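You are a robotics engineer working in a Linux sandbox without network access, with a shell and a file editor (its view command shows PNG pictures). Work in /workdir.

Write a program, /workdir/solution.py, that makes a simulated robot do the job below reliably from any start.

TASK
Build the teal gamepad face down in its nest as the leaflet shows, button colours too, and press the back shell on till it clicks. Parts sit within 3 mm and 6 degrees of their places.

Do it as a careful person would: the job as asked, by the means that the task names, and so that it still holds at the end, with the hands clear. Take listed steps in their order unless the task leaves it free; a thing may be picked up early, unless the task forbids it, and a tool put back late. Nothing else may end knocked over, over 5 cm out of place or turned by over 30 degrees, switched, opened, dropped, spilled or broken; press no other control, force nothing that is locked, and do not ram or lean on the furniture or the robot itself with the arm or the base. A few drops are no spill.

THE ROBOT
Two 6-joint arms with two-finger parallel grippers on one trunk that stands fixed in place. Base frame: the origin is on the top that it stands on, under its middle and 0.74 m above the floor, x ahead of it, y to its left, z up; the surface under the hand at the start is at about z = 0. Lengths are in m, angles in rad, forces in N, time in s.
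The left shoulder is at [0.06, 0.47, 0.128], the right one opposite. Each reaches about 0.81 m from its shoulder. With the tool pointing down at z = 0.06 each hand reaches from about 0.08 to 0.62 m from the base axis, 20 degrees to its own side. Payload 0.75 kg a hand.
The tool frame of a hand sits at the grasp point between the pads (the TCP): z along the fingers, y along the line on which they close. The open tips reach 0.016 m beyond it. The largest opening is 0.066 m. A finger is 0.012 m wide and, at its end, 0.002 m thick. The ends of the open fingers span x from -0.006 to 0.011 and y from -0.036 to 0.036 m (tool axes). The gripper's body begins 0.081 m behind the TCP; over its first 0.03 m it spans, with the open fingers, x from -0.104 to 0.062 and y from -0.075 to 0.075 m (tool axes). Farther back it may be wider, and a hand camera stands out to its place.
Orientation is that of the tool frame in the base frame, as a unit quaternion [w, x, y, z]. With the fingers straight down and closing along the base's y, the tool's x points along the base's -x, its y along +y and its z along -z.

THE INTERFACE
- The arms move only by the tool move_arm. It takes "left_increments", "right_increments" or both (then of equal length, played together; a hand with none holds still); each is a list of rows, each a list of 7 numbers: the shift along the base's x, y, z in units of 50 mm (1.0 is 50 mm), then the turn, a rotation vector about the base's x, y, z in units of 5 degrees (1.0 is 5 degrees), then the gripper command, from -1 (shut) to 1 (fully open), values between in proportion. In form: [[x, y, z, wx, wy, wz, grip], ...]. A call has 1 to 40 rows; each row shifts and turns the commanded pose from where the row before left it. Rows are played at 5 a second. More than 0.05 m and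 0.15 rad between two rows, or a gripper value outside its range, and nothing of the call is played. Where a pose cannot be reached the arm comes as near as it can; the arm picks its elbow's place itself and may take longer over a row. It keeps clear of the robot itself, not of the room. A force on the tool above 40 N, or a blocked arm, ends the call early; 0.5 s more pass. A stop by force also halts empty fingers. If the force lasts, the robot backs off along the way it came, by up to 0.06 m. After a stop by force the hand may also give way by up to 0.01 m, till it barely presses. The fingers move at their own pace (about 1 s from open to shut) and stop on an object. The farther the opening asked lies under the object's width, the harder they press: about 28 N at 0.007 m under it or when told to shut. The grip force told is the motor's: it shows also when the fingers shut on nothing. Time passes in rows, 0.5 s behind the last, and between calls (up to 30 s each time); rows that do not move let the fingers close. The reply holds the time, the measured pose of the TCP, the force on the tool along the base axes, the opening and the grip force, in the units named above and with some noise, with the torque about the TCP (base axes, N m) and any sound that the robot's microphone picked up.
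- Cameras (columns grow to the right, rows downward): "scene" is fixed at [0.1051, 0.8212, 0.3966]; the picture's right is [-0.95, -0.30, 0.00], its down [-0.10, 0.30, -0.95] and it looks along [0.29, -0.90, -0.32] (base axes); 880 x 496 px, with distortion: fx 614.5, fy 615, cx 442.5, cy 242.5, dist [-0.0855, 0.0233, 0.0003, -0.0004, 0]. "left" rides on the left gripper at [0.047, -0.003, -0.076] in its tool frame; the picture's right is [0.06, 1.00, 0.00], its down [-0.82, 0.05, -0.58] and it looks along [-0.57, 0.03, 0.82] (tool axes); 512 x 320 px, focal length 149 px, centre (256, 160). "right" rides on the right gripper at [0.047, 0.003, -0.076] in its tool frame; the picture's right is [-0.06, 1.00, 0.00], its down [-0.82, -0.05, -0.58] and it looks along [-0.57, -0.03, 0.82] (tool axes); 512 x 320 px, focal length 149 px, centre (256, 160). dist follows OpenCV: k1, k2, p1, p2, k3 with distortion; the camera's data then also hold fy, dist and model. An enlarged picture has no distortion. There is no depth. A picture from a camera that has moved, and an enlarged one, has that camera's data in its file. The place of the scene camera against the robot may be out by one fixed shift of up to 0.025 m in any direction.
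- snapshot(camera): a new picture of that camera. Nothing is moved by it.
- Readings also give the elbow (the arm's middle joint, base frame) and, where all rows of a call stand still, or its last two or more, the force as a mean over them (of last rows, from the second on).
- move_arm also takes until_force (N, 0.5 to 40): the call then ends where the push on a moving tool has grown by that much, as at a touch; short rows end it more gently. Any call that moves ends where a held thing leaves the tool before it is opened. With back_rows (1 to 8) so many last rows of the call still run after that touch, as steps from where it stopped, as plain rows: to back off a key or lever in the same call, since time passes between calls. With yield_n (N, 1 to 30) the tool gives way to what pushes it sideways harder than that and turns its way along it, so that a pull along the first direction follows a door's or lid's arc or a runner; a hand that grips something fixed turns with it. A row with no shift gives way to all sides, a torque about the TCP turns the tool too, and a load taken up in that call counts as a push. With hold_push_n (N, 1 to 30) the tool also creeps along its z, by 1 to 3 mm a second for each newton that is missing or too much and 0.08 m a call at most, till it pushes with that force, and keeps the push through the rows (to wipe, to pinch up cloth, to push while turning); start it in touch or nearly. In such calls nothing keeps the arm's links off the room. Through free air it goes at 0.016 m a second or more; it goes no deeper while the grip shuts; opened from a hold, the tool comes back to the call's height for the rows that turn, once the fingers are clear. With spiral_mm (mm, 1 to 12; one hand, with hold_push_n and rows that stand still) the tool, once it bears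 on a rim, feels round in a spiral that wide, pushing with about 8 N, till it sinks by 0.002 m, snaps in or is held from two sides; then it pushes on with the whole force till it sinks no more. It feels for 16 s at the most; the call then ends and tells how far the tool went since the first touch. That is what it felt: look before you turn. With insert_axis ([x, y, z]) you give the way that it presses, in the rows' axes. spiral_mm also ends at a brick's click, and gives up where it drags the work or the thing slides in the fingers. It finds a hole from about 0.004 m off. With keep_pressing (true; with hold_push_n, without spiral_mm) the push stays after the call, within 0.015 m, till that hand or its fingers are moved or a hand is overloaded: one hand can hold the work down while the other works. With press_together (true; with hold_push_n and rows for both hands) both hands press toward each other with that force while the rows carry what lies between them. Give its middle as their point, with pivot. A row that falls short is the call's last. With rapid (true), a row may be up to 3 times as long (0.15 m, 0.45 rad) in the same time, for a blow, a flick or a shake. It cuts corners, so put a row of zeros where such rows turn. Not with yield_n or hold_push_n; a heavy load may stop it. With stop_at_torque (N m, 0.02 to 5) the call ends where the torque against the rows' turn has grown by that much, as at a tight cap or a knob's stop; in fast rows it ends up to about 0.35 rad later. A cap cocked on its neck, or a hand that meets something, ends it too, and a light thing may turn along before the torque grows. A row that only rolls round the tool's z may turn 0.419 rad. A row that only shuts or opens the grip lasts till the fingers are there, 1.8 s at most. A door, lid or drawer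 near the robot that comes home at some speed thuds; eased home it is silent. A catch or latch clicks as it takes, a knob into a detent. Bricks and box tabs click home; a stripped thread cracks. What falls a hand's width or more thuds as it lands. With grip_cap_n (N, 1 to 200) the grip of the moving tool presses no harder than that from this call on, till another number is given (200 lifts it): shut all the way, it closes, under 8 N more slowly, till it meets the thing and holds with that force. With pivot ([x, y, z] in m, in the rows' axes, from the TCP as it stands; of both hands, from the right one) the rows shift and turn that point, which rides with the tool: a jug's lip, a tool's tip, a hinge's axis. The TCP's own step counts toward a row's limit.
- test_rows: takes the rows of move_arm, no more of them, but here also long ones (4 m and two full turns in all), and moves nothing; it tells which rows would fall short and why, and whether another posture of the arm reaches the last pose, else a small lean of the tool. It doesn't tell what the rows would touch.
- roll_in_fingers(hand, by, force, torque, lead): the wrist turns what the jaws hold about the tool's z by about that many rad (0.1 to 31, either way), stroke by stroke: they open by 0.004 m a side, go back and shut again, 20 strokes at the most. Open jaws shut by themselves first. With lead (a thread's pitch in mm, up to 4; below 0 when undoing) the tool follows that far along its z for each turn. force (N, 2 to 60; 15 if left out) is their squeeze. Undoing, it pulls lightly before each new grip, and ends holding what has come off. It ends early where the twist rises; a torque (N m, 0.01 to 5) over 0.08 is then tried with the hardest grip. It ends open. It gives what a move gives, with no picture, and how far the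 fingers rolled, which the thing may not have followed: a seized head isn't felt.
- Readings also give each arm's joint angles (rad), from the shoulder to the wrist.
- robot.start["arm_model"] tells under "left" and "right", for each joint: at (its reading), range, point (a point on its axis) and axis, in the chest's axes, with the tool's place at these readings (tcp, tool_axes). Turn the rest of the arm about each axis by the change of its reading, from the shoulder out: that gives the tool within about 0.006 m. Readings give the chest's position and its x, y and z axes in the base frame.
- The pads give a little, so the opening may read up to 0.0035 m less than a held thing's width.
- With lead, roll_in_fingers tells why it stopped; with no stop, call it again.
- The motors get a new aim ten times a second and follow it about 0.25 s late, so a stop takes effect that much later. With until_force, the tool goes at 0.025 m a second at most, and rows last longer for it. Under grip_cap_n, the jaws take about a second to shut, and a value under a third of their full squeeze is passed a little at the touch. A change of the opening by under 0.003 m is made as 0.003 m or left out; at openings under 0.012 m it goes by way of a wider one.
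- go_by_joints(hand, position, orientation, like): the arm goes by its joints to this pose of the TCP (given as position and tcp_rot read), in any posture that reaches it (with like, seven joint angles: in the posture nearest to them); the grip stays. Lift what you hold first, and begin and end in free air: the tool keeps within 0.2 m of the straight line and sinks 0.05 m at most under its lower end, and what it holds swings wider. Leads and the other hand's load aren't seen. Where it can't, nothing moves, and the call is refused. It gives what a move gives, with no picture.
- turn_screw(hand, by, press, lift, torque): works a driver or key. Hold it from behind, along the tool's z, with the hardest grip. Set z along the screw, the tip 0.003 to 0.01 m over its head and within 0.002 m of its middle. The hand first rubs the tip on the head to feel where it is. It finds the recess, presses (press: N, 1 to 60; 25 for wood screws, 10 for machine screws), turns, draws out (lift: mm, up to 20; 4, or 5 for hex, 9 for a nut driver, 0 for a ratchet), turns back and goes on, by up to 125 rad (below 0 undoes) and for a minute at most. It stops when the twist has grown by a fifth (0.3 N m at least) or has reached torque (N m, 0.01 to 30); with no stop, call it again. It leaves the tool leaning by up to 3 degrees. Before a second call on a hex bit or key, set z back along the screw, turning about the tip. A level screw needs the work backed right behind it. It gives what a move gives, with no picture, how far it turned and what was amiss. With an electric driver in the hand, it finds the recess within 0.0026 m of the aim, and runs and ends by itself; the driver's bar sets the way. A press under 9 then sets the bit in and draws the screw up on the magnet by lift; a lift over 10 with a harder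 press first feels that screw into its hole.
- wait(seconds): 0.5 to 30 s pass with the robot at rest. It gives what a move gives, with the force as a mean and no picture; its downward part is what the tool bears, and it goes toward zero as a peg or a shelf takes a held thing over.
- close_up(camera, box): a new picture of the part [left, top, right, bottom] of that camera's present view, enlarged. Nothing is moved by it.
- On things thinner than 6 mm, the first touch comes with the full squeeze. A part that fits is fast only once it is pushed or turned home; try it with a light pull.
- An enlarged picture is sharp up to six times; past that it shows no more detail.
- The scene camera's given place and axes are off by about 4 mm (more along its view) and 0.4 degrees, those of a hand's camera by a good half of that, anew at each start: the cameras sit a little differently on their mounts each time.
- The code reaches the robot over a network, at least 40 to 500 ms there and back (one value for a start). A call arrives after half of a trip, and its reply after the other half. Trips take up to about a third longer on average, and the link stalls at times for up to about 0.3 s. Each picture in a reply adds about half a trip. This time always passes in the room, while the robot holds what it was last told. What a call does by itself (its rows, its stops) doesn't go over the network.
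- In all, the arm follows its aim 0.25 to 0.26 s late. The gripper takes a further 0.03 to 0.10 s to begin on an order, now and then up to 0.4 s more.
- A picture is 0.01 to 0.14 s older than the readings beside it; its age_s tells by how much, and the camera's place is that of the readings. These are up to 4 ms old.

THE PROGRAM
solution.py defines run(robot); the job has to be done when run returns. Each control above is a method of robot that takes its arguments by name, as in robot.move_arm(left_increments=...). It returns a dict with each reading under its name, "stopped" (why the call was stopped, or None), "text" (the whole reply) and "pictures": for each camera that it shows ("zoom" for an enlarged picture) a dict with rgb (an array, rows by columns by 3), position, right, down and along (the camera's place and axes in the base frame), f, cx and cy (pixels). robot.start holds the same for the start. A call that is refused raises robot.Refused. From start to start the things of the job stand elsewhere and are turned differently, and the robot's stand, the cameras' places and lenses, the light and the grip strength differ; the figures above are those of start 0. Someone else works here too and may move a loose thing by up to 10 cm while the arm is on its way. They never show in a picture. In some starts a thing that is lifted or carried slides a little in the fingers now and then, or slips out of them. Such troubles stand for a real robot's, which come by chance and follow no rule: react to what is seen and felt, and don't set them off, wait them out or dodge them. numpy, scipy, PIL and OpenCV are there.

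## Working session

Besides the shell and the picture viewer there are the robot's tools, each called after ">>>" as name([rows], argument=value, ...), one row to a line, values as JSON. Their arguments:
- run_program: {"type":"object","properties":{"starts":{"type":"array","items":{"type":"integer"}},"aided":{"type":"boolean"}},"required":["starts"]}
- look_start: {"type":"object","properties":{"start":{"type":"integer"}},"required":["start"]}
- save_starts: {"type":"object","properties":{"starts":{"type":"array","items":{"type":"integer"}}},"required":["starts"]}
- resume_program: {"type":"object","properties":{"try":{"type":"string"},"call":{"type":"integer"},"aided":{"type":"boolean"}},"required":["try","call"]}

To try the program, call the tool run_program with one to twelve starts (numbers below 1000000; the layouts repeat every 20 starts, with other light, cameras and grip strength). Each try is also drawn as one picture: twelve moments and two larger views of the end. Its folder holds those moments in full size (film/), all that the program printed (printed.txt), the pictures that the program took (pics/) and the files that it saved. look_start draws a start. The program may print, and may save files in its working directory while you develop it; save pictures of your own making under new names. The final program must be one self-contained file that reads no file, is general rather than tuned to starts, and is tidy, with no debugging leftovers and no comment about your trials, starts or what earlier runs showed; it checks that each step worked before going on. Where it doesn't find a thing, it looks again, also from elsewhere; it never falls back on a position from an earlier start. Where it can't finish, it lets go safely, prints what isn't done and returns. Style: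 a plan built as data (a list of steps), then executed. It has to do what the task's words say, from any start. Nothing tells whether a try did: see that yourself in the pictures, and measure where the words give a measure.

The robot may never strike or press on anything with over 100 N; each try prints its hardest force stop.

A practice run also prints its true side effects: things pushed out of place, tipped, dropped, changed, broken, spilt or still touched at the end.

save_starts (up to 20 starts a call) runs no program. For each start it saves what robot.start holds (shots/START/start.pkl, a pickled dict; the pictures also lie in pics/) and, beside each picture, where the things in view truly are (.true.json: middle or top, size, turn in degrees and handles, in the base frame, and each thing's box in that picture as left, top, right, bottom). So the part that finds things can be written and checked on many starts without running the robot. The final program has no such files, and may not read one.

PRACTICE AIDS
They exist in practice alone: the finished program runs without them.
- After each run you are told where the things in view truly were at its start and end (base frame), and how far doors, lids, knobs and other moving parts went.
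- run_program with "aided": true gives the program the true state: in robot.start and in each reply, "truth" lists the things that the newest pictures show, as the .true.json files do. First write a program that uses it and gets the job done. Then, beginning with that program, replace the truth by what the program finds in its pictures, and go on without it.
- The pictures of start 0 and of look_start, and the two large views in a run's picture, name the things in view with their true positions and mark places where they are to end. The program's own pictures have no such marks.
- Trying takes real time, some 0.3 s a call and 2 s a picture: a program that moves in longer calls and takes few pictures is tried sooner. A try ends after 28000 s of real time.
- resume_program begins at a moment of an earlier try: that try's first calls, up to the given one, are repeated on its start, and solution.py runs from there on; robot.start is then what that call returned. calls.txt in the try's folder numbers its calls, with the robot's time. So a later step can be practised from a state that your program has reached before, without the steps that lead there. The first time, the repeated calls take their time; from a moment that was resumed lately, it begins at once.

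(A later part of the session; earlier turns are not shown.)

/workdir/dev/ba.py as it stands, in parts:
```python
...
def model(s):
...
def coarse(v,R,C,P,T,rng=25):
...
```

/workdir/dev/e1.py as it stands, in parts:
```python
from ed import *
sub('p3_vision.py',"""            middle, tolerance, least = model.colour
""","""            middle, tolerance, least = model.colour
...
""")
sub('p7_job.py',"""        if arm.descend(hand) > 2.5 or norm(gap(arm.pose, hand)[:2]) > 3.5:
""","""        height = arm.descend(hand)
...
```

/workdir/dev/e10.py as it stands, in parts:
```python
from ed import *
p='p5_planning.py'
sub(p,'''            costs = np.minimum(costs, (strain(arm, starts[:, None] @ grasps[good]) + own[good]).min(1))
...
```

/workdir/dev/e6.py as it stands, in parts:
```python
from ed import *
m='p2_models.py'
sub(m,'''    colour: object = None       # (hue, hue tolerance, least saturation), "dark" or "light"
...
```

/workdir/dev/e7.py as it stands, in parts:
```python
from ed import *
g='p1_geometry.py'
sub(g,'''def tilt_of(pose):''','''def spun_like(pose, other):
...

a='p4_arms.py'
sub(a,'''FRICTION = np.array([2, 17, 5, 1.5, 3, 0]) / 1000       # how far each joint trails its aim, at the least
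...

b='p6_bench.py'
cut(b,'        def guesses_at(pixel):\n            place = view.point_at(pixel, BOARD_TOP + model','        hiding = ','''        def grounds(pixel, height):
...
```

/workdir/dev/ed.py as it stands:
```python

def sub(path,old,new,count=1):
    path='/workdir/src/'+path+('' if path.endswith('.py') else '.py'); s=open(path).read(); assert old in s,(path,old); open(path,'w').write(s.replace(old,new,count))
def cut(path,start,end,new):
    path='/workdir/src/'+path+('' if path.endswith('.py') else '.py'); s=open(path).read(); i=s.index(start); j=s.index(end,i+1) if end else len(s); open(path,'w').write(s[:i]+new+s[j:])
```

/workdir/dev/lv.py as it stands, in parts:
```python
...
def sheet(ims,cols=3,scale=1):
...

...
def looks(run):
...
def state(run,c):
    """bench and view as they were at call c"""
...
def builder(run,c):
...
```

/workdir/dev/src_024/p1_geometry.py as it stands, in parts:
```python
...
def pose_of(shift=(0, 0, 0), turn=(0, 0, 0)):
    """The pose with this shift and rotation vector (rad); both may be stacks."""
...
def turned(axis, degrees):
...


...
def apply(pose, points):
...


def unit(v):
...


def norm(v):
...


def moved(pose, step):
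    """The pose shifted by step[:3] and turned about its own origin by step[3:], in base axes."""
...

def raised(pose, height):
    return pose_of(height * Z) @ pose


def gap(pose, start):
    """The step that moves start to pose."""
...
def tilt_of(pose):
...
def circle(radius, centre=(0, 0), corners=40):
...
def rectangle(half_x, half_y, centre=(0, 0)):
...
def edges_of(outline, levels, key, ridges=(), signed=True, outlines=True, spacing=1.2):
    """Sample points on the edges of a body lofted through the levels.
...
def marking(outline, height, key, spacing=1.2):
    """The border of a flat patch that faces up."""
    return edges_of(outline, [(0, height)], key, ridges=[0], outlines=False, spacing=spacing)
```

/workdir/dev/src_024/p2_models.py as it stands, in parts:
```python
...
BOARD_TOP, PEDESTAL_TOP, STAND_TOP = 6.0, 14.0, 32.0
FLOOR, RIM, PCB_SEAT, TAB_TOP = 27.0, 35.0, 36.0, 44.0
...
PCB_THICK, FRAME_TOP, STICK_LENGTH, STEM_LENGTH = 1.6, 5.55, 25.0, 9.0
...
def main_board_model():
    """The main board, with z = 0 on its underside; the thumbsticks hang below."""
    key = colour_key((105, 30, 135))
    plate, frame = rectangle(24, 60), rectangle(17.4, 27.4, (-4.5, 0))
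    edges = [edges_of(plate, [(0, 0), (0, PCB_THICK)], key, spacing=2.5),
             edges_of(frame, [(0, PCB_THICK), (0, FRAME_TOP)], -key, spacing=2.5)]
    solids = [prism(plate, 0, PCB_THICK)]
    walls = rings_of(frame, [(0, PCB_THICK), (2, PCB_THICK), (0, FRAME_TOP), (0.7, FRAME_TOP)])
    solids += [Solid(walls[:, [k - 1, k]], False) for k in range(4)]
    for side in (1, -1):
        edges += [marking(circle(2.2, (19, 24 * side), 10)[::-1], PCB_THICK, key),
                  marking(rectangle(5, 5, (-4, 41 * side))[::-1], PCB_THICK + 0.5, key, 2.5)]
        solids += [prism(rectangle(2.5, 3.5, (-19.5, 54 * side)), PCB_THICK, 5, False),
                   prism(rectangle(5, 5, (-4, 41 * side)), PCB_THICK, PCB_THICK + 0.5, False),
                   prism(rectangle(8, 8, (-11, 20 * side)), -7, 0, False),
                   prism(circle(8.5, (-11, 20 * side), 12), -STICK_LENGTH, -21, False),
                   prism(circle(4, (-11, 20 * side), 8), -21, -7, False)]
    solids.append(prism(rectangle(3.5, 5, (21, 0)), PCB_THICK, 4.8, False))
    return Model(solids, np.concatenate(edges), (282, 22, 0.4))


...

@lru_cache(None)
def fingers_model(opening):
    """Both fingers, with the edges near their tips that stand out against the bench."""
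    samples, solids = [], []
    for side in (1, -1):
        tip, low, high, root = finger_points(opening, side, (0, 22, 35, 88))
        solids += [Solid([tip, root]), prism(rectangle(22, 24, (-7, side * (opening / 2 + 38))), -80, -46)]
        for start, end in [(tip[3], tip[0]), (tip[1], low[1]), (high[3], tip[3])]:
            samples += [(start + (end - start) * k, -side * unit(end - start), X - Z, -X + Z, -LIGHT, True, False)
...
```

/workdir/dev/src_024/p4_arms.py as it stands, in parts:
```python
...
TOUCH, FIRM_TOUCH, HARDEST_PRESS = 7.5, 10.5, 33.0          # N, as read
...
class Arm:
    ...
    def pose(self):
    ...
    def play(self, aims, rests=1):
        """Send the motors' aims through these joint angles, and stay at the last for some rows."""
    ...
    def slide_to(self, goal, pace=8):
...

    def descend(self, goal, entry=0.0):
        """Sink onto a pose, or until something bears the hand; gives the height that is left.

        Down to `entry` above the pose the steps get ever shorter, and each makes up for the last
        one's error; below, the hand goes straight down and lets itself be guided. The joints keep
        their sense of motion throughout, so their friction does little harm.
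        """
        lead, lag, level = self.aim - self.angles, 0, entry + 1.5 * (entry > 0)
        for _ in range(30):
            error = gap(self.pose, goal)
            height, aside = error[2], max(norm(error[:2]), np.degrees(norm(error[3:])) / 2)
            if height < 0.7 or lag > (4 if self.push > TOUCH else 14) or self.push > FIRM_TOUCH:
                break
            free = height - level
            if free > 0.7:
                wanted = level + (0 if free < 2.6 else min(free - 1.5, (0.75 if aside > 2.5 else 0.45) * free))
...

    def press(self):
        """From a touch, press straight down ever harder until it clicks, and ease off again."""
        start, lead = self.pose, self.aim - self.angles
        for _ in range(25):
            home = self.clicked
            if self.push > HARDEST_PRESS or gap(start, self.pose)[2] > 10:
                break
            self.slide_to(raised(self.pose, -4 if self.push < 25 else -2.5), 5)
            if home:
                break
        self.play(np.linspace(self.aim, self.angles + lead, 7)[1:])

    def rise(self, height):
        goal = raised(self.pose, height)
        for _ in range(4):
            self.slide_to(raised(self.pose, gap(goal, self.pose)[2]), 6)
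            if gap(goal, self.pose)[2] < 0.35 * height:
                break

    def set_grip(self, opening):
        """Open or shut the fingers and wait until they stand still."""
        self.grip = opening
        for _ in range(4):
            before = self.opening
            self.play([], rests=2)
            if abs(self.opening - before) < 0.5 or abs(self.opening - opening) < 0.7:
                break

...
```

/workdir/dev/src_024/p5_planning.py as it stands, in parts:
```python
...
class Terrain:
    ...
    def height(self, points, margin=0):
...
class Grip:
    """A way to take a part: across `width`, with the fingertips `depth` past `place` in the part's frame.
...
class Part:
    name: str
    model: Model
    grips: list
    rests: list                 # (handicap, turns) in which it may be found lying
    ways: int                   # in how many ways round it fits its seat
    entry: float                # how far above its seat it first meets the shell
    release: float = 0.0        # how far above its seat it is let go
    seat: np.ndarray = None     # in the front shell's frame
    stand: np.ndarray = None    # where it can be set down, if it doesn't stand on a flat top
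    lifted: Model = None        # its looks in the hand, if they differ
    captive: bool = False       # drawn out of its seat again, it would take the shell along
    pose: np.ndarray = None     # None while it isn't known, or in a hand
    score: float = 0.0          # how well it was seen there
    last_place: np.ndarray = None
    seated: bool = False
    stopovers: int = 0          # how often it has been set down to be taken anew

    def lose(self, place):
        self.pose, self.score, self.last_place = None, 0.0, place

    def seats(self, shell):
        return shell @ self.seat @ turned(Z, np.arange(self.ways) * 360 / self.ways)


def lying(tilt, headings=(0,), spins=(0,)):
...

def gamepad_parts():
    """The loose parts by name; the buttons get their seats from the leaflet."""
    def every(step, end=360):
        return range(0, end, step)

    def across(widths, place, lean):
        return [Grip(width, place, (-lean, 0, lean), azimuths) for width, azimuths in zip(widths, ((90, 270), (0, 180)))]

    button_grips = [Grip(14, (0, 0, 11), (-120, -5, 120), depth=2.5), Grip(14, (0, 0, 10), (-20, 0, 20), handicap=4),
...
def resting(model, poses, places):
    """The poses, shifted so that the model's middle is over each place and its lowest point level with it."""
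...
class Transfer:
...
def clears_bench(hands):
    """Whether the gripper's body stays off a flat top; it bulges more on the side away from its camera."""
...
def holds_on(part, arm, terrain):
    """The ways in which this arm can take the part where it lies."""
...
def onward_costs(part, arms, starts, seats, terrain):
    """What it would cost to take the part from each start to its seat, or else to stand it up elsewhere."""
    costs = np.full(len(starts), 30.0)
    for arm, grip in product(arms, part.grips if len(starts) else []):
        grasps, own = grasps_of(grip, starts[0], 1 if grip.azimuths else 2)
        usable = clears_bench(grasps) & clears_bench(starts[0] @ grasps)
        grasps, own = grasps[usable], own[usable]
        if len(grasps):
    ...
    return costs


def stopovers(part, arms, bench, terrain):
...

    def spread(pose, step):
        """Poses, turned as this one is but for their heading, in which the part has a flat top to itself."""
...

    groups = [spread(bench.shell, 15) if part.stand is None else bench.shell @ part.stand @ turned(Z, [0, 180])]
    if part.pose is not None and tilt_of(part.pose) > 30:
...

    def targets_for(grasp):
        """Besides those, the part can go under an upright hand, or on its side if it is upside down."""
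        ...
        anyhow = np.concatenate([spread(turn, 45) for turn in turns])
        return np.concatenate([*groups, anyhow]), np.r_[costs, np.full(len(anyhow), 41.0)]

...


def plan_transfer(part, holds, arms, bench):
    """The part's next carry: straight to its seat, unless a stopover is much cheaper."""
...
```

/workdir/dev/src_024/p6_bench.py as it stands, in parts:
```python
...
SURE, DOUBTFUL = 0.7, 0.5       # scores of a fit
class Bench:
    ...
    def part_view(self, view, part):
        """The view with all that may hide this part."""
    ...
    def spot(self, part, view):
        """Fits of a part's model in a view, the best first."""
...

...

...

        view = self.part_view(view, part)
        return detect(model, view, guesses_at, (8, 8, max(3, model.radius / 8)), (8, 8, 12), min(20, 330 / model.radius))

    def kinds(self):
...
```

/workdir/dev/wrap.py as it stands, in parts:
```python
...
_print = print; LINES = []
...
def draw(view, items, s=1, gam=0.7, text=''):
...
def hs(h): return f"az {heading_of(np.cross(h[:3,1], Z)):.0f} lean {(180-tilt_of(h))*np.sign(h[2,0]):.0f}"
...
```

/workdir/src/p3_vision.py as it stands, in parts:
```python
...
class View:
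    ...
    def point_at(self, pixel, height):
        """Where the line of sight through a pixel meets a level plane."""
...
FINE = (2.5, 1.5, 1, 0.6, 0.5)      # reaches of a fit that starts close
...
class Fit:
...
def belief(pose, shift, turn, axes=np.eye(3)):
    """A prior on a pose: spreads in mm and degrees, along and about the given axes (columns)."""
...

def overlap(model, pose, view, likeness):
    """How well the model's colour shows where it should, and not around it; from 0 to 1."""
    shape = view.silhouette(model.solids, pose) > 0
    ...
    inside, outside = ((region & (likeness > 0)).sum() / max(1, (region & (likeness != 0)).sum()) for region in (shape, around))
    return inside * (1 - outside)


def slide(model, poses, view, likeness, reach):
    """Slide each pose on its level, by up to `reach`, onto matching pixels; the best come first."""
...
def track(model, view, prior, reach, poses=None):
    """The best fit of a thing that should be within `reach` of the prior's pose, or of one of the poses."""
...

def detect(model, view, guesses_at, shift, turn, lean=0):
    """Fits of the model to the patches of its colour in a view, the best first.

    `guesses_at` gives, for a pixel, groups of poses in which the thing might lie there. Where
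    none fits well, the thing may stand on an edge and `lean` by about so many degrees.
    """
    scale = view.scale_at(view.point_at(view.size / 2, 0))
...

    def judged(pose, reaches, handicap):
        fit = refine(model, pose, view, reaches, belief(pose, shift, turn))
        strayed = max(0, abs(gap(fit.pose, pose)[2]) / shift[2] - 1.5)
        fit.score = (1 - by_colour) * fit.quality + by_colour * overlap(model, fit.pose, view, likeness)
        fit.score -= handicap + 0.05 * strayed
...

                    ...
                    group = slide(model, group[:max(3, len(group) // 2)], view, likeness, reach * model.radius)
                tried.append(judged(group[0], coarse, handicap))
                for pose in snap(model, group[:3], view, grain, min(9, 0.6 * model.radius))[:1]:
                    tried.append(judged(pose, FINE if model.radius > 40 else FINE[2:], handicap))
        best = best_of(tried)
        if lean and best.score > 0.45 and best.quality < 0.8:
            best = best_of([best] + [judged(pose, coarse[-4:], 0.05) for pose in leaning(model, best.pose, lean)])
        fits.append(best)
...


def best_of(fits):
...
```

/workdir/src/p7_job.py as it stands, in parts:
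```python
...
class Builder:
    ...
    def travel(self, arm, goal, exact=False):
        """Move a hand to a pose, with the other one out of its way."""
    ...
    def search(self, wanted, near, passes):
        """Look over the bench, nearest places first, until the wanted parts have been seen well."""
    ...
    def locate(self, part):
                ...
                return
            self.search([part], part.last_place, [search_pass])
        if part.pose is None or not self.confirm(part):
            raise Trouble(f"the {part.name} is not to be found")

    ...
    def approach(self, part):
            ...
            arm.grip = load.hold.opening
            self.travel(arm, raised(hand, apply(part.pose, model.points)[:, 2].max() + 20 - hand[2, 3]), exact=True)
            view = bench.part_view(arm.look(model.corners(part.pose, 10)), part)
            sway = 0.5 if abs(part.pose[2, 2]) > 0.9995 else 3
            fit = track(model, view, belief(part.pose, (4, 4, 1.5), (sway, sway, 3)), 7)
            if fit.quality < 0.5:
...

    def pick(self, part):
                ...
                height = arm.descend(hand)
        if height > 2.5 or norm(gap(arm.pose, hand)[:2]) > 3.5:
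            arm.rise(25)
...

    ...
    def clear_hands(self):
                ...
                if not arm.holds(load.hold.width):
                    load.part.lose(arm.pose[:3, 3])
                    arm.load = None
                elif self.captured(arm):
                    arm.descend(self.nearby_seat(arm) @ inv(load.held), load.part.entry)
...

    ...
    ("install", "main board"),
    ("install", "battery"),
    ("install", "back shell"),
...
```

View /workdir/v/a.png

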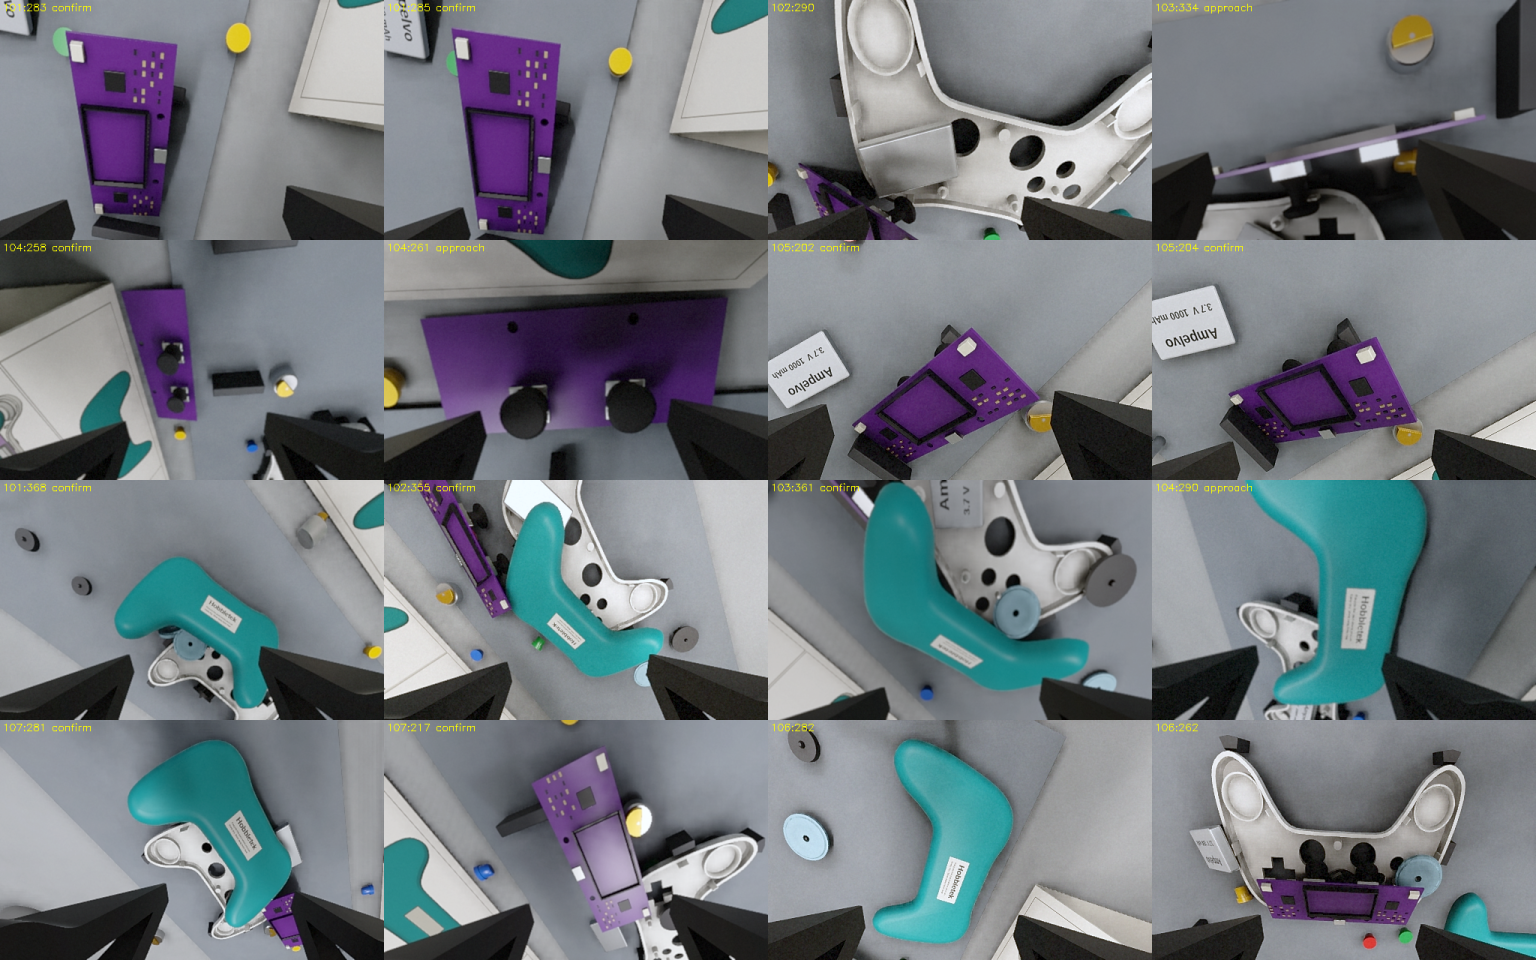

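```bash
cd /workdir/dev; cat > e2.py <<'E'
from ed import *
sub('p1_geometry.py',"""    return edges_of(outline, [(0, height)], key, ridges=[0], outlines=False, spacing=spacing)""",
"""    return edges_of(outline, [(0, height)], key, ridges=[0], outlines=False, spacing=spacing)


def turned_over(edges):
    \"\"\"The edges after half a turn about x.\"\"\"
    edges = edges.copy()
    for field in ("at", "along", "upper", "lower"):
        edges[field] *= (1, -1, -1)
    return edges""")
sub('p2_models.py',"""                  marking(rectangle(5, 5, (-4, 41 * side))[::-1], PCB_THICK + 0.5, key, 2.5)]
""","""                  marking(rectangle(5, 5, (-4, 41 * side))[::-1], PCB_THICK + 0.5, key, 2.5),
                  turned_over(marking(circle(2.2, (19, 24 * side), 10)[::-1], 0, key)),
                  turned_over(marking(circle(8.5, (-11, 20 * side), 24)[::-1], STICK_LENGTH - 1, key, 2.5))]
""")
sub('p3_vision.py',"""def detect(model, view, guesses_at, shift, turn, lean=0):
    \"\"\"Fits of the model to the patches of its colour in a view, the best first.

    `guesses_at` gives, for a pixel, groups of poses in which the thing might lie there. Where
    none fits well, the thing may stand on an edge and `lean` by about so many degrees.
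""","""def detect(model, view, guesses_at, shift, turn, lean=0, landings_at=None):
    \"\"\"Fits of the model to the patches of its colour in a view, the best first.

    `guesses_at` gives, for a pixel, groups of poses in which the thing might lie there. Where none
    fits well, it may stand on an edge and `lean` by about so many degrees, or lie as `landings_at` gives.
""")
sub('p3_vision.py',"""        best = best_of(tried)
        if lean""","""        if landings_at and best_of(tried).quality < 0.8:
            landings = slide(model, landings_at(pixel), view, likeness, 0.3 * model.radius)
            tried += [judged(pose, coarse, 0.05) for pose in landings[:10 + len(landings) // 60]]
        best = best_of(tried)
        if lean""")
sub('p5_planning.py',"""    seated: bool = False
""","""    seated: bool = False
    fallen: bool = False        # it may lie anyhow and on anything
""")
sub('p5_planning.py',"""def gamepad_parts():""","""@lru_cache(None)
def every_turn(ways):
    \"\"\"All turns, about 18 degrees apart, of a thing that looks alike in so many ways round.\"\"\"
    return np.concatenate([lying(tilt, np.arange(0, 360, 18 / max(0.05, np.sin(np.radians(tilt)))), range(0, 360 // ways, 18))
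                           for tilt in range(0, 181, 18)])


def gamepad_parts():""")
sub('p6_bench.py',"""        view = self.part_view(view, part)
        return detect(model, view, guesses_at, (8, 8, max(3, model.radius / 8)), (8, 8, 12), min(20, 330 / model.radius))
""","""        def landings_at(pixel):
            poses, heights = every_turn(part.ways) @ pose_of(-model.spot), RIM
            points = model.surface @ poses[:, :3, :3].swapaxes(1, 2) + poses[:, None, :3, 3]
            for _ in range(3):
                placed = points + view.point_at(pixel, heights)[..., None, :]
                heights = heights + np.percentile(terrain.height(placed) - placed[..., 2], 96, axis=1)[:, None]
            return pose_of(view.point_at(pixel, heights)) @ poses

        view, terrain = self.part_view(view, part), part.fallen and self.terrain(without=part)
        return detect(model, view, guesses_at, (8, 8, max(3, model.radius / 8)), (8, 8, 12), min(20, 330 / model.radius),
                      part.fallen and landings_at)
""")
E
python3 e2.py; cat > t19.py <<'E'
"""t19.py COLS name start:call ... : thorough spot"""
from lv import *
from replay import _print
import time
ims=[]; name=None
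for a in sys.argv[2:]:
    if ':' not in a: name=a; continue
    s,c=a.split(':'); run=[d for d in sorted(os.listdir('/workdir/runs')) if d.endswith('start'+s)][-1] if '_' not in s else s
    c=max(k for k in looks(run) if k<=int(c)); B,v=state(run,c); p=B.parts[name]; p.fallen=True; t=time.process_time()
    F=B.spot(p,v); t=time.process_time()-t; p.fallen=False
    f=F[0] if F else Fit(np.eye(4))
    _print(a,c,f'{t:.0f}s',' || '.join(f"{apply(f.pose,p.model.middle).round()} t{tilt_of(f.pose):.0f} q{f.quality:.2f} s{f.score:.2f}" for f in F[:2]))
    ims.append(draw(B.part_view(v,p),[(p.model,f.pose)] if F else [],text=f"{s}:{c} s{f.score:.2f} t{tilt_of(f.pose):.0f}"))
sheet(ims,int(sys.argv[1]),0.75)
E
python3 t19.py 4 'main board' 101:283 101:285 102:292 103:330 104:258 104:256 105:202 105:204 107:217 107:221 16:405 16:435 16:439 'back shell' 101:368 103:361 102:351
```

```text
101:283 283 7s [ 421. -220.   33.] t34 q0.88 s0.74
101:285 285 7s [ 421. -220.   32.] t34 q0.86 s0.73
102:292 292 9s [ 333. -167.   40.] t43 q0.81 s0.68
103:330 330 12s [ 398. -101.   30.] t82 q0.49 s0.53
104:258 258 13s [ 495. -141.   19.] t164 q0.83 s0.68
104:256 256 11s [ 494. -141.   17.] t166 q0.93 s0.81
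105:202 202 8s [ 428. -264.   33.] t33 q0.97 s0.78
105:204 204 8s [ 427. -263.   33.] t33 q0.95 s0.76
107:217 217 12s [ 375. -211.   74.] t92 q0.63 s0.47
107:221 221 10s [ 408. -103.   63.] t95 q0.53 s0.44
16:405 405 8s [ 419. -126.   21.] t180 q0.94 s0.83
16:435 435 11s [ 419. -127.   21.] t179 q0.86 s0.75
16:439 439 14s [ 402. -182.   65.] t92 q0.71 s0.51
101:368 368 10s [367.   7.  43.] t36 q0.96 s0.85
103:361 361 12s [374.   8.  46.] t34 q0.90 s0.84
102:351 351 13s [307. -55.  40.] t29 q0.96 s0.88
```

View /workdir/v/a.png

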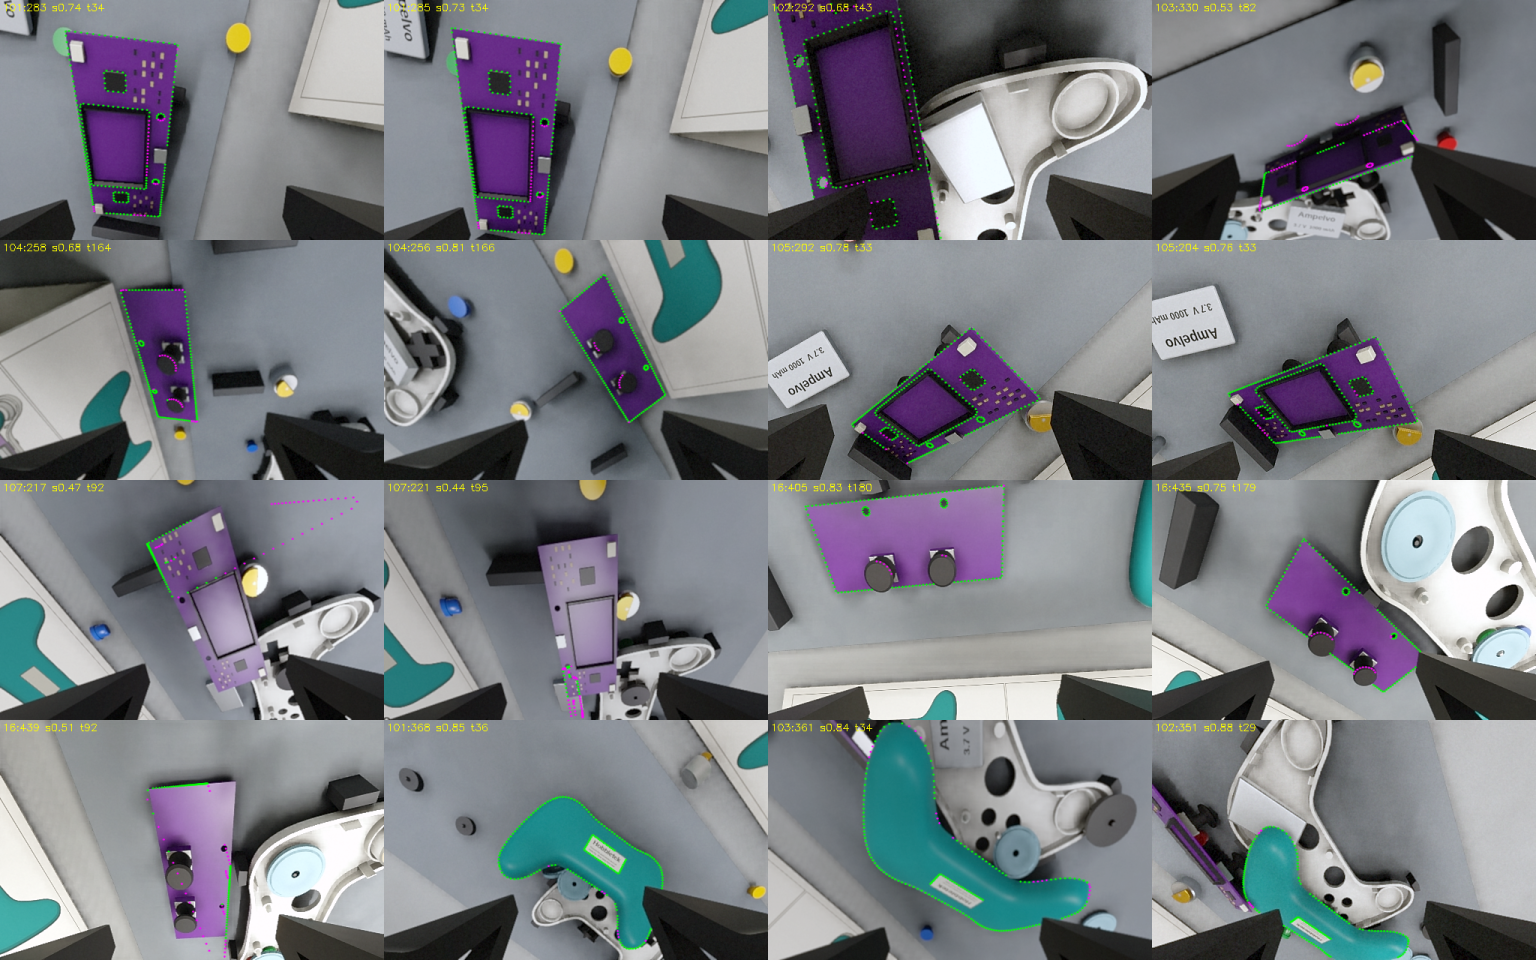

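```bash
cd /workdir/dev; sed -i 's/(282, 22, 0.4))/(282, 24, 0.2))/' ../src/p2_models.py; python3 t19.py 5 'main board' 107:217 107:221 16:439 cross 101:110 101:112 103:129 103:131 104:105 104:107 106:93 105:124 'left pad' 101:210 102:161 106:145 107:160 battery 102:292 104:229 107:194 101:252 103:257
```

```text
107:217 217 2s [ 385. -143.   27.] t8 q0.95 s0.77
107:221 221 2s [ 385. -144.   27.] t8 q0.89 s0.76
16:439 439 13s [ 447. -149.   51.] t99 q0.74 s0.63
101:110 110 27s [352. -11.  44.] t99 q0.73 s0.62 || [353.  10.  38.] t76 q0.71 s0.60
101:112 112 28s [302. -14.  49.] t90 q0.64 s0.56 || [318.  25.  47.] t71 q0.91 s0.49
103:129 129 15s [312.  31.  43.] t87 q0.50 s0.44 || [326. -13.  42.] t75 q0.49 s0.42
103:131 131 12s [333.   0.  42.] t71 q0.69 s0.58 || [355.  -9.  47.] t54 q0.52 s0.42
104:105 105 14s [302.  26.  38.] t56 q1.00 s0.78 || [346. -49.  44.] t90 q0.75 s0.69
104:107 107 17s [350. -49.  42.] t100 q0.57 s0.52 || [369. -29.  43.] t83 q0.57 s0.48
106:93 93 16s [309.  -2.  36.] t22 q0.59 s0.55 || [309.  34.  39.] t75 q0.68 s0.52
105:124 124 24s [518. -86.  11.] t57 q0.88 s0.72 || [358. -61.  39.] t84 q0.80 s0.67
101:210 210 0s [347.  23.   9.] t3 q0.89 s0.28
102:161 160 1s [247.  91.  15.] t1 q0.79 s0.76 || [316.  52.  37.] t125 q0.44 s0.18
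106:145 145 1s [293.  64.  38.] t12 q0.86 s0.86
107:160 159 1s [302. 141.  16.] t1 q0.73 s0.72 || [373.  97.  23.] t72 q0.66 s0.32
102:292 292 6s [ 384. -144.   24.] t40 q0.47 s0.38
104:229 229 14s [488.  15.   4.] t3 q0.51 s0.60 || [247. -56.  28.] t58 q0.18 s0.28
107:194 194 14s [408. -44.   3.] t4 q0.85 s0.84 || [526. -60.  14.] t41 q0.83 s0.54
101:252 252 27s [361. -57.  32.] t1 q0.39 s0.49 || [321.   3.  40.] t19 q0.41 s0.45
103:257 257 27s [489. -51.  11.] t26 q0.91 s0.50 || [ 440. -173.  136.] t42 q0.67 s0.46
```

View /workdir/v/a.png

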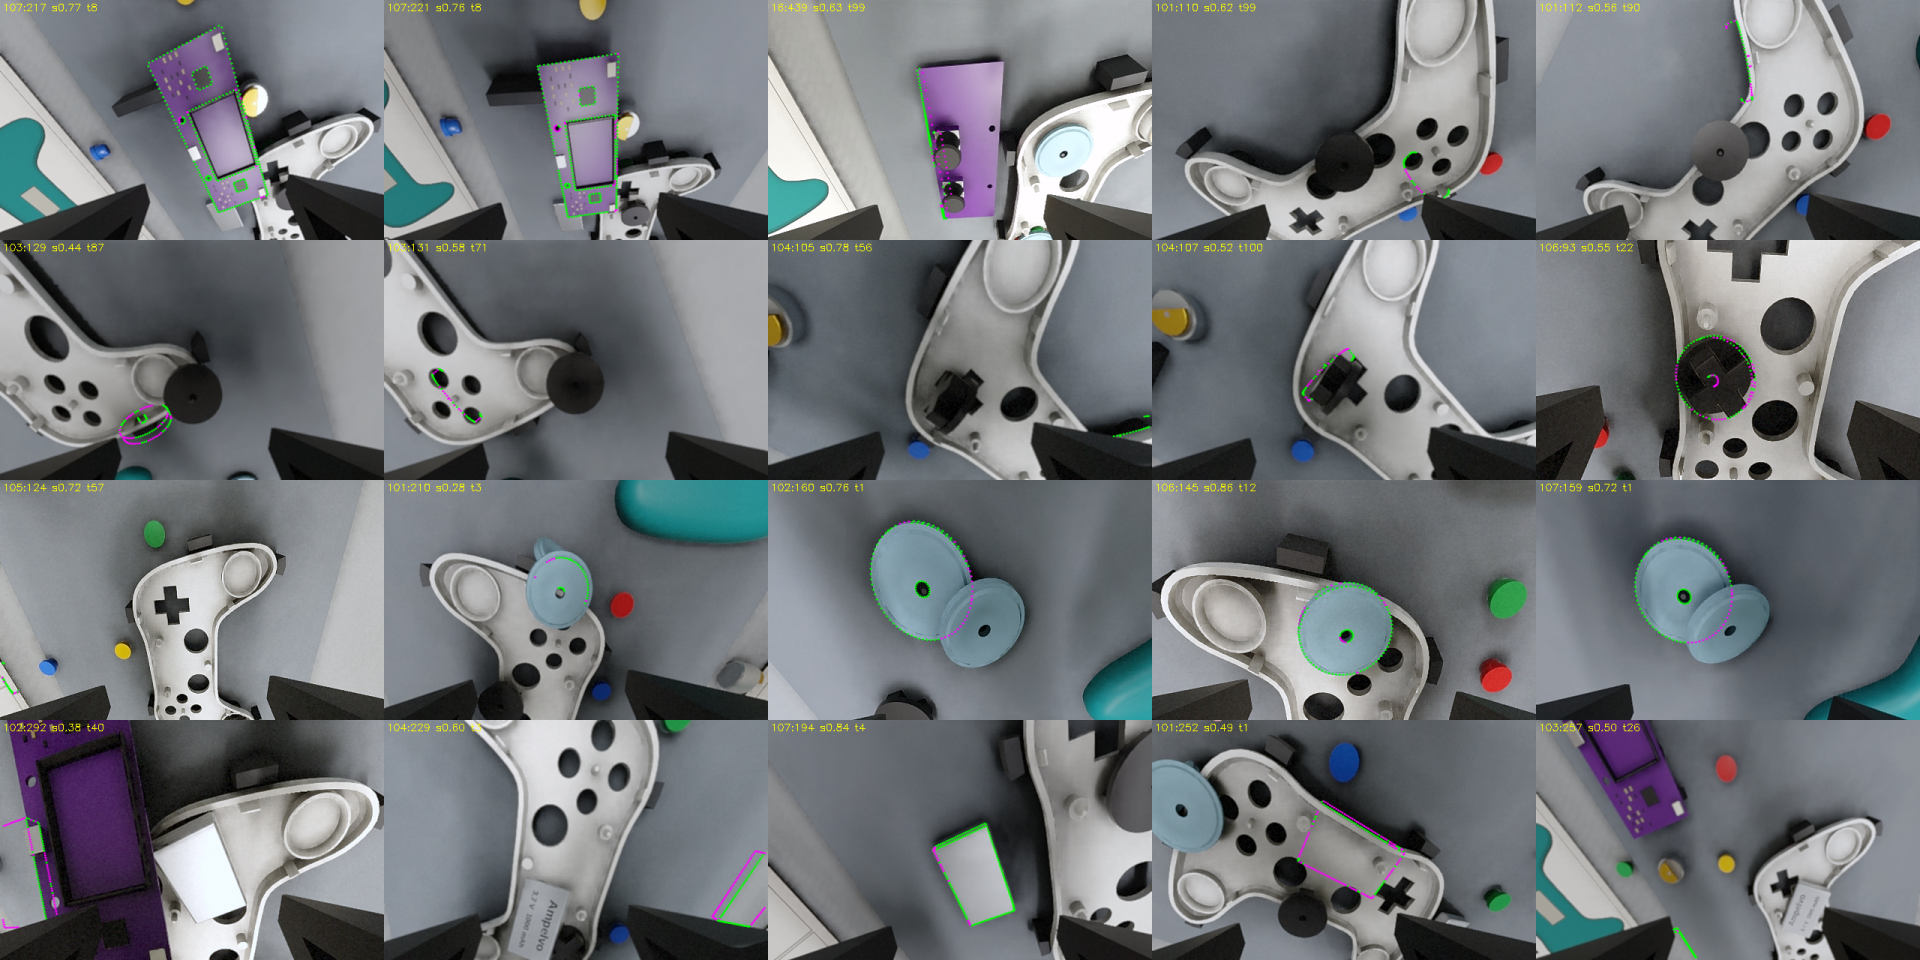

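```bash
cd /workdir/dev; cat > e3.py <<'E'
from ed import *
sub('p6_bench.py',"""            poses, heights = every_turn(part.ways) @ pose_of(-model.spot), RIM
""","""            \"\"\"The part in every turn that isn't edge-on, moved along the line of sight till it lands.\"\"\"
            poses, heights = every_turn(part.ways) @ pose_of(-model.spot), RIM
            poses = poses[abs(poses[:, :3, 2] @ unit(view.point_at(pixel, 0) - view.camera[:3, 3])) > 0.45]
""")
E
python3 e3.py; python3 t19.py 5 'main board' 103:330 103:326 16:439 cross 101:110 101:112 103:129 103:131 104:105 104:107 106:93 105:124 'left pad' 101:210 101:206 battery 102:292 104:229 107:194 101:252 103:257
```

```text
103:330 330 7s [375. -98.  22.] t48 q0.75 s0.55
103:326 325 7s [ 387. -111.   34.] t68 q0.57 s0.40
16:439 439 7s [ 419. -126.   21.] t179 q0.85 s0.73
101:110 110 16s [330. -16.  48.] t83 q0.46 s0.38 || [351.   9.  38.] t142 q0.44 s0.37
101:112 112 18s [ 285. -112.   42.] t142 q0.58 s0.43 || [343.  -6.  46.] t94 q0.47 s0.40
103:129 129 10s [310. -24.  42.] t112 q0.49 s0.44 || [296. 136.  14.] t175 q1.00 s0.34
103:131 131 8s [314. -23.  42.] t111 q0.51 s0.46 || [340.  -2.  42.] t93 q0.36 s0.30
104:105 105 10s [ 377. -127.   18.] t150 q0.73 s0.52 || [350. -50.  41.] t144 q0.48 s0.45
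104:107 107 11s [350. -46.  38.] t125 q0.56 s0.52 || [306.  39.  39.] t91 q0.49 s0.39
106:93 93 11s [309.  -2.  36.] t22 q0.59 s0.55 || [283. -17.  39.] t126 q0.61 s0.53
105:124 124 17s [353. -57.  42.] t124 q0.71 s0.60 || [340. -75.  43.] t82 q0.64 s0.54
101:210 210 0s [347.  23.   9.] t3 q0.89 s0.28
101:206 206 1s [345.  25.  40.] t12 q0.96 s0.85
102:292 292 4s [ 385. -143.   23.] t43 q0.50 s0.43
104:229 229 9s [488.  15.   4.] t3 q0.51 s0.60 || [247. -56.  29.] t58 q0.18 s0.28
107:194 194 8s [408. -44.   3.] t4 q0.85 s0.84 || [479. -96.  22.] t107 q0.93 s0.55
101:252 252 17s [361. -57.  32.] t1 q0.39 s0.49 || [321.   3.  40.] t20 q0.41 s0.45
103:257 257 18s [489. -51.  11.] t26 q0.91 s0.50 || [ 440. -173.  136.] t43 q0.66 s0.46
```

```bash
cd /workdir/dev; cat > e4.py <<'E'
from ed import *
sub('p1_geometry.py',"""def raised(pose, height):
    return pose_of(height * Z) @ pose
""","""def raised(pose, height, up=Z):
    return pose_of(height * up) @ pose
""")
cut('p4_arms.py',"""        lead, lag, level = self.aim - self.angles, 0, entry + 1.5 * (entry > 0)""","""    def press(self):""",
"""        lead, lag, level, up = self.aim - self.angles, 0, entry + 1.5 * (entry > 0), self.upward(goal)
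        height = gap(self.pose, goal)[:3] @ up
        for _ in range(30):
            error = gap(self.pose, raised(goal, height, up))
            aside = max(norm(error[:3]), np.degrees(norm(error[3:])) / 2)
            if height < 0.7 or lag > (4 if self.push > TOUCH else 14) or self.push > FIRM_TOUCH:
                break
            free = height - level
            if free > 0.7:
                wanted = level + (0 if free < 2.6 else min(free - 1.5, (0.75 if aside > 2.5 else 0.45) * free))
                self.slide_to(raised(moved(goal, 0.35 * error * (aside < 1)), wanted, up), 5)
            elif aside > 0.9 and height > entry and self.push < TOUCH:
                wanted = height - 0.8
                self.slide_to(raised(goal, wanted, up), 5)
            else:
                wanted = height - np.clip(height + 0.3, 1.5, 3)
                self.slide_to(raised(self.pose, wanted - height, up), 5)
            before, height = height, gap(self.pose, goal)[:3] @ up
            if before - height > 0.5 * (before - wanted) and self.push < TOUCH:
                lead, lag = self.aim - self.angles, 0
            else:
                lag += height - wanted
        if lag > 2 or self.push > TOUCH:
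            self.play([self.angles + lead])
        return height

""")
sub('p4_arms.py',"""    def descend(self, goal, entry=0.0):""","""    def upward(self, hand):
        \"\"\"The way up: straight with a load, else along the faces of the fingers, which then brush nothing.\"\"\"
        return Z if self.load else unit(Z - hand[:3, 1] * hand[2, 1])

    def descend(self, goal, entry=0.0):""")
cut('p4_arms.py',"""        goal = raised(self.pose, height)
        for _ in range(4):""","""    def set_grip""","""        top, up = self.pose[2, 3] + height, self.upward(self.pose)
        for _ in range(4):
            self.slide_to(raised(self.pose, top - self.pose[2, 3], up / up[2]), 6)
            if top - self.pose[2, 3] < 0.35 * height:
                break

""")
sub('p7_job.py',"""            self.travel(arm, raised(hand, apply(part.pose, model.points)[:, 2].max() + 20 - hand[2, 3]), exact=True)
""","""            height, up = apply(part.pose, model.points)[:, 2].max() + 20 - hand[2, 3], arm.upward(hand)
            self.travel(arm, raised(hand, height, up / up[2]), exact=True)
""")
sub('p7_job.py',"""            fit = track(model, view, belief(part.pose, (4, 4, 1.5), (sway, sway, 3)), 7)""",
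"""            fit = track(model, view, belief(part.pose, (4, 4, 3 if part.fallen else 1.5), (sway, sway, 3)), 7)""")
sub('p7_job.py',"""        if height > 2.5 or norm(gap(arm.pose, hand)[:2]) > 3.5:""","""        if height > 2.5 or norm(gap(arm.pose, raised(hand, height, arm.upward(hand)))[:3]) > 3.5:""")
sub('p7_job.py',"""            self.search([part], part.last_place, [search_pass])
""","""            self.search([part], part.last_place, [search_pass])
            part.fallen |= part.score < SURE
""")
sub('p7_job.py',"""                    load.part.lose(arm.pose[:3, 3])
                    arm.load = None
""","""                    load.part.lose(arm.pose[:3, 3])
                    load.part.fallen, arm.load = True, None
""")
sub('p3_vision.py',"""        if landings_at and best_of(tried).quality < 0.8:
""","""        if landings_at:
""")
sub('p3_vision.py',"""def overlap(model, pose, view, likeness):
    \"\"\"How well the model's colour shows where it should, and not around it; from 0 to 1.\"\"\"""",
"""def overlap(model, pose, view, likeness, area):
    \"\"\"How well the model accounts for a patch of its colour with this area, from 0 to 1.\"\"\"""")
sub('p3_vision.py',"""    return inside * (1 - outside)
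""","""    return inside * (1 - outside) * min(1, 3 * shape.sum() / area)
""")
sub('p3_vision.py',"""    def judged(pose, reaches, handicap):""","""    def judged(pose, reaches, handicap, area):""")
sub('p3_vision.py',"""overlap(model, fit.pose, view, likeness)""","""overlap(model, fit.pose, view, likeness, area)""")
sub('p3_vision.py',"""judged(group[0], coarse, handicap))""","""judged(group[0], coarse, handicap, area))""")
sub('p3_vision.py',"""else FINE[2:], handicap))""","""else FINE[2:], handicap, area))""")
sub('p3_vision.py',"""judged(pose, coarse, 0.05) for""","""judged(pose, coarse, 0.05, area) for""")
sub('p3_vision.py',"""judged(pose, coarse[-4:], 0.05) for""","""judged(pose, coarse[-4:], 0.05, area) for""")
# planning
sub('p5_planning.py',"""    lifted: Model = None """,'''    on_edge: np.ndarray = None  # how it is stood half way, when it has to be turned over
    lifted: Model = None ''')
cut('p5_planning.py',"""    parts.append(Part("main board\"""","""    parts.append(Part("battery\"""","""    board_grips = across((34.8, 54.8), (-4.5, 0, 2.3), 60) + [Grip(57, (-11, 0, -23), (100, 180, 260), (0, 180), 3)]
    parts.append(Part("main board", main_board_model(), board_grips,
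                      [(abs(tilt) / 4000, lying(tilt, every(8))) for tilt in (0, 43, 55, -66, -80)], 1, 7.5, 0,
                      pose_of((-6, 0, PCB_SEAT)), pose_of((80, -185, STAND_TOP)), turned(Y, -85), captive=True))
""")
sub('p5_planning.py',"""        usable = clears_bench(grasps) & clears_bench(starts[0] @ grasps)
""","""        goal = part.on_edge if part.on_edge is not None and tilt_of(starts[0]) > 110 else np.eye(4)
        usable = clears_bench(goal @ grasps) & clears_bench(starts[0] @ grasps)
""")
cut('p5_planning.py',"""    groups = [spread(bench.shell, 15)""","""    def targets_for(grasp):""","""    groups = [(spread(bench.shell, 15) if part.stand is None else bench.shell @ part.stand @ turned(Z, [0, 180]), 0)]
    tilt = 0 if part.pose is None else tilt_of(part.pose)
    if tilt > 30:
        groups.append((spread(part.pose, 30), 12))
    if tilt > 110 and part.on_edge is not None:
        groups.append((spread(part.on_edge, 15), 0))
    seats = raised(part.seats(bench.shell), part.release)
    targets = np.concatenate([group for group, _ in groups])
    costs = np.concatenate([onward_costs(part, arms, group, seats, terrain) + extra for group, extra in groups])

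""")
sub('p5_planning.py',"""np.concatenate([*groups, anyhow])""","""np.concatenate([targets, anyhow])""")
E
python3 e4.py; cat > t20.py <<'E'
"""planner chains for a fallen main board"""
from lv import *
from replay import _print
import time
b,v=builder('024_start16',405); B=b.bench; p=B.parts['main board']
def chain_from(pose):
    p.pose=pose; p.stopovers=0; out=[]
    for k in range(5):
        T=B.terrain(without=p); holds=[h for a in b.arms for h in holds_on(p,a,T)]
        try: t=plan_transfer(p,holds,b.arms,B)
        except Trouble as e: out.append('STUCK%d'%len(holds)); break
        out.append(f"{t.hold.arm.side[0]} w{t.hold.width} c{t.cost:.0f} [{hs(p.pose@t.hold.grasp)} > {hs(t.target@t.hold.grasp)}] "+('FINAL' if t.final else f"{t.target[:3,3].round()} t{tilt_of(t.target):.0f}"))
        if t.final: break
        p.pose=t.target; p.stopovers+=1
        if 84<tilt_of(p.pose)<86: p.pose=resting(p.model,p.pose@turned(Y,5),apply(p.pose,p.model.middle)*(X+Y)+apply(p.pose,p.model.points)[:,2].min()*Z)
    return out
for place,h in [((419,-126,6),180),((419,-126,6),0),((440,-130,6),60),((340,-250,6),90),((490,-250,0),180),((490,-250,0),0)]:
    t=time.time(); _print(place,h,*chain_from(resting(p.model,turned(Z,h)@turned(Y,180),np.array(place,float))),f'{time.time()-t:.0f}s',sep='\n    ')
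E
python3 t20.py
```

```text
(419, -126, 6)
    180
    r w57 c29 [az 0 lean -0 > az 90 lean -0] [285.  30.  12.] t180
    l w57 c27 [az 90 lean 40 > az -120 lean -55] [310.  37.  30.] t85
    l w54.8 c24 [az -120 lean 20 > az -0 lean 20] [190.  15.  24.] t80
    r w54.8 c6 [az 180 lean -55 > az 1 lean 25] FINAL
    10s
(419, -126, 6)
    0
    r w57 c29 [az -180 lean -0 > az 90 lean -0] [285.  30.  12.] t180
    l w57 c27 [az 90 lean 40 > az -120 lean -55] [310.  37.  30.] t85
    l w54.8 c24 [az -120 lean 20 > az -0 lean 20] [190.  15.  24.] t80
    r w54.8 c6 [az 180 lean -55 > az 1 lean 25] FINAL
    10s
(440, -130, 6)
    60
    r w57 c29 [az 60 lean -0 > az -90 lean -0] [285.  30.  12.] t180
    l w57 c27 [az 90 lean 40 > az -120 lean -55] [310.  37.  30.] t85
    l w54.8 c24 [az -120 lean 20 > az -0 lean 20] [190.  15.  24.] t80
    r w54.8 c6 [az 180 lean -55 > az 1 lean 25] FINAL
    10s
(340, -250, 6)
    90
    r w57 c27 [az 90 lean -55 > az -135 lean 40] [262. -68.  30.] t85
    r w54.8 c9 [az 45 lean 30 > az 1 lean -50] [ 439. -280.   32.] t0
    r w34.8 c1 [az -89 lean -0 > az 91 lean -0] FINAL
    6s
(490, -250, 0)
    180
    r w57 c29 [az -0 lean -10 > az 90 lean -10] [285.  30.  12.] t180
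    l w57 c27 [az 90 lean 40 > az -120 lean -55] [310.  37.  30.] t85
    l w54.8 c24 [az -120 lean 20 > az -0 lean 20] [190.  15.  24.] t80
    r w54.8 c6 [az 180 lean -55 > az 1 lean 25] FINAL
    10s
(490, -250, 0)
    0
    r w57 c28 [az 0 lean -55 > az -135 lean 40] [262. -68.  30.] t85
    r w54.8 c9 [az 45 lean 30 > az 1 lean -50] [ 439. -280.   32.] t0
    r w34.8 c1 [az -89 lean -0 > az 91 lean -0] FINAL
    4s
```

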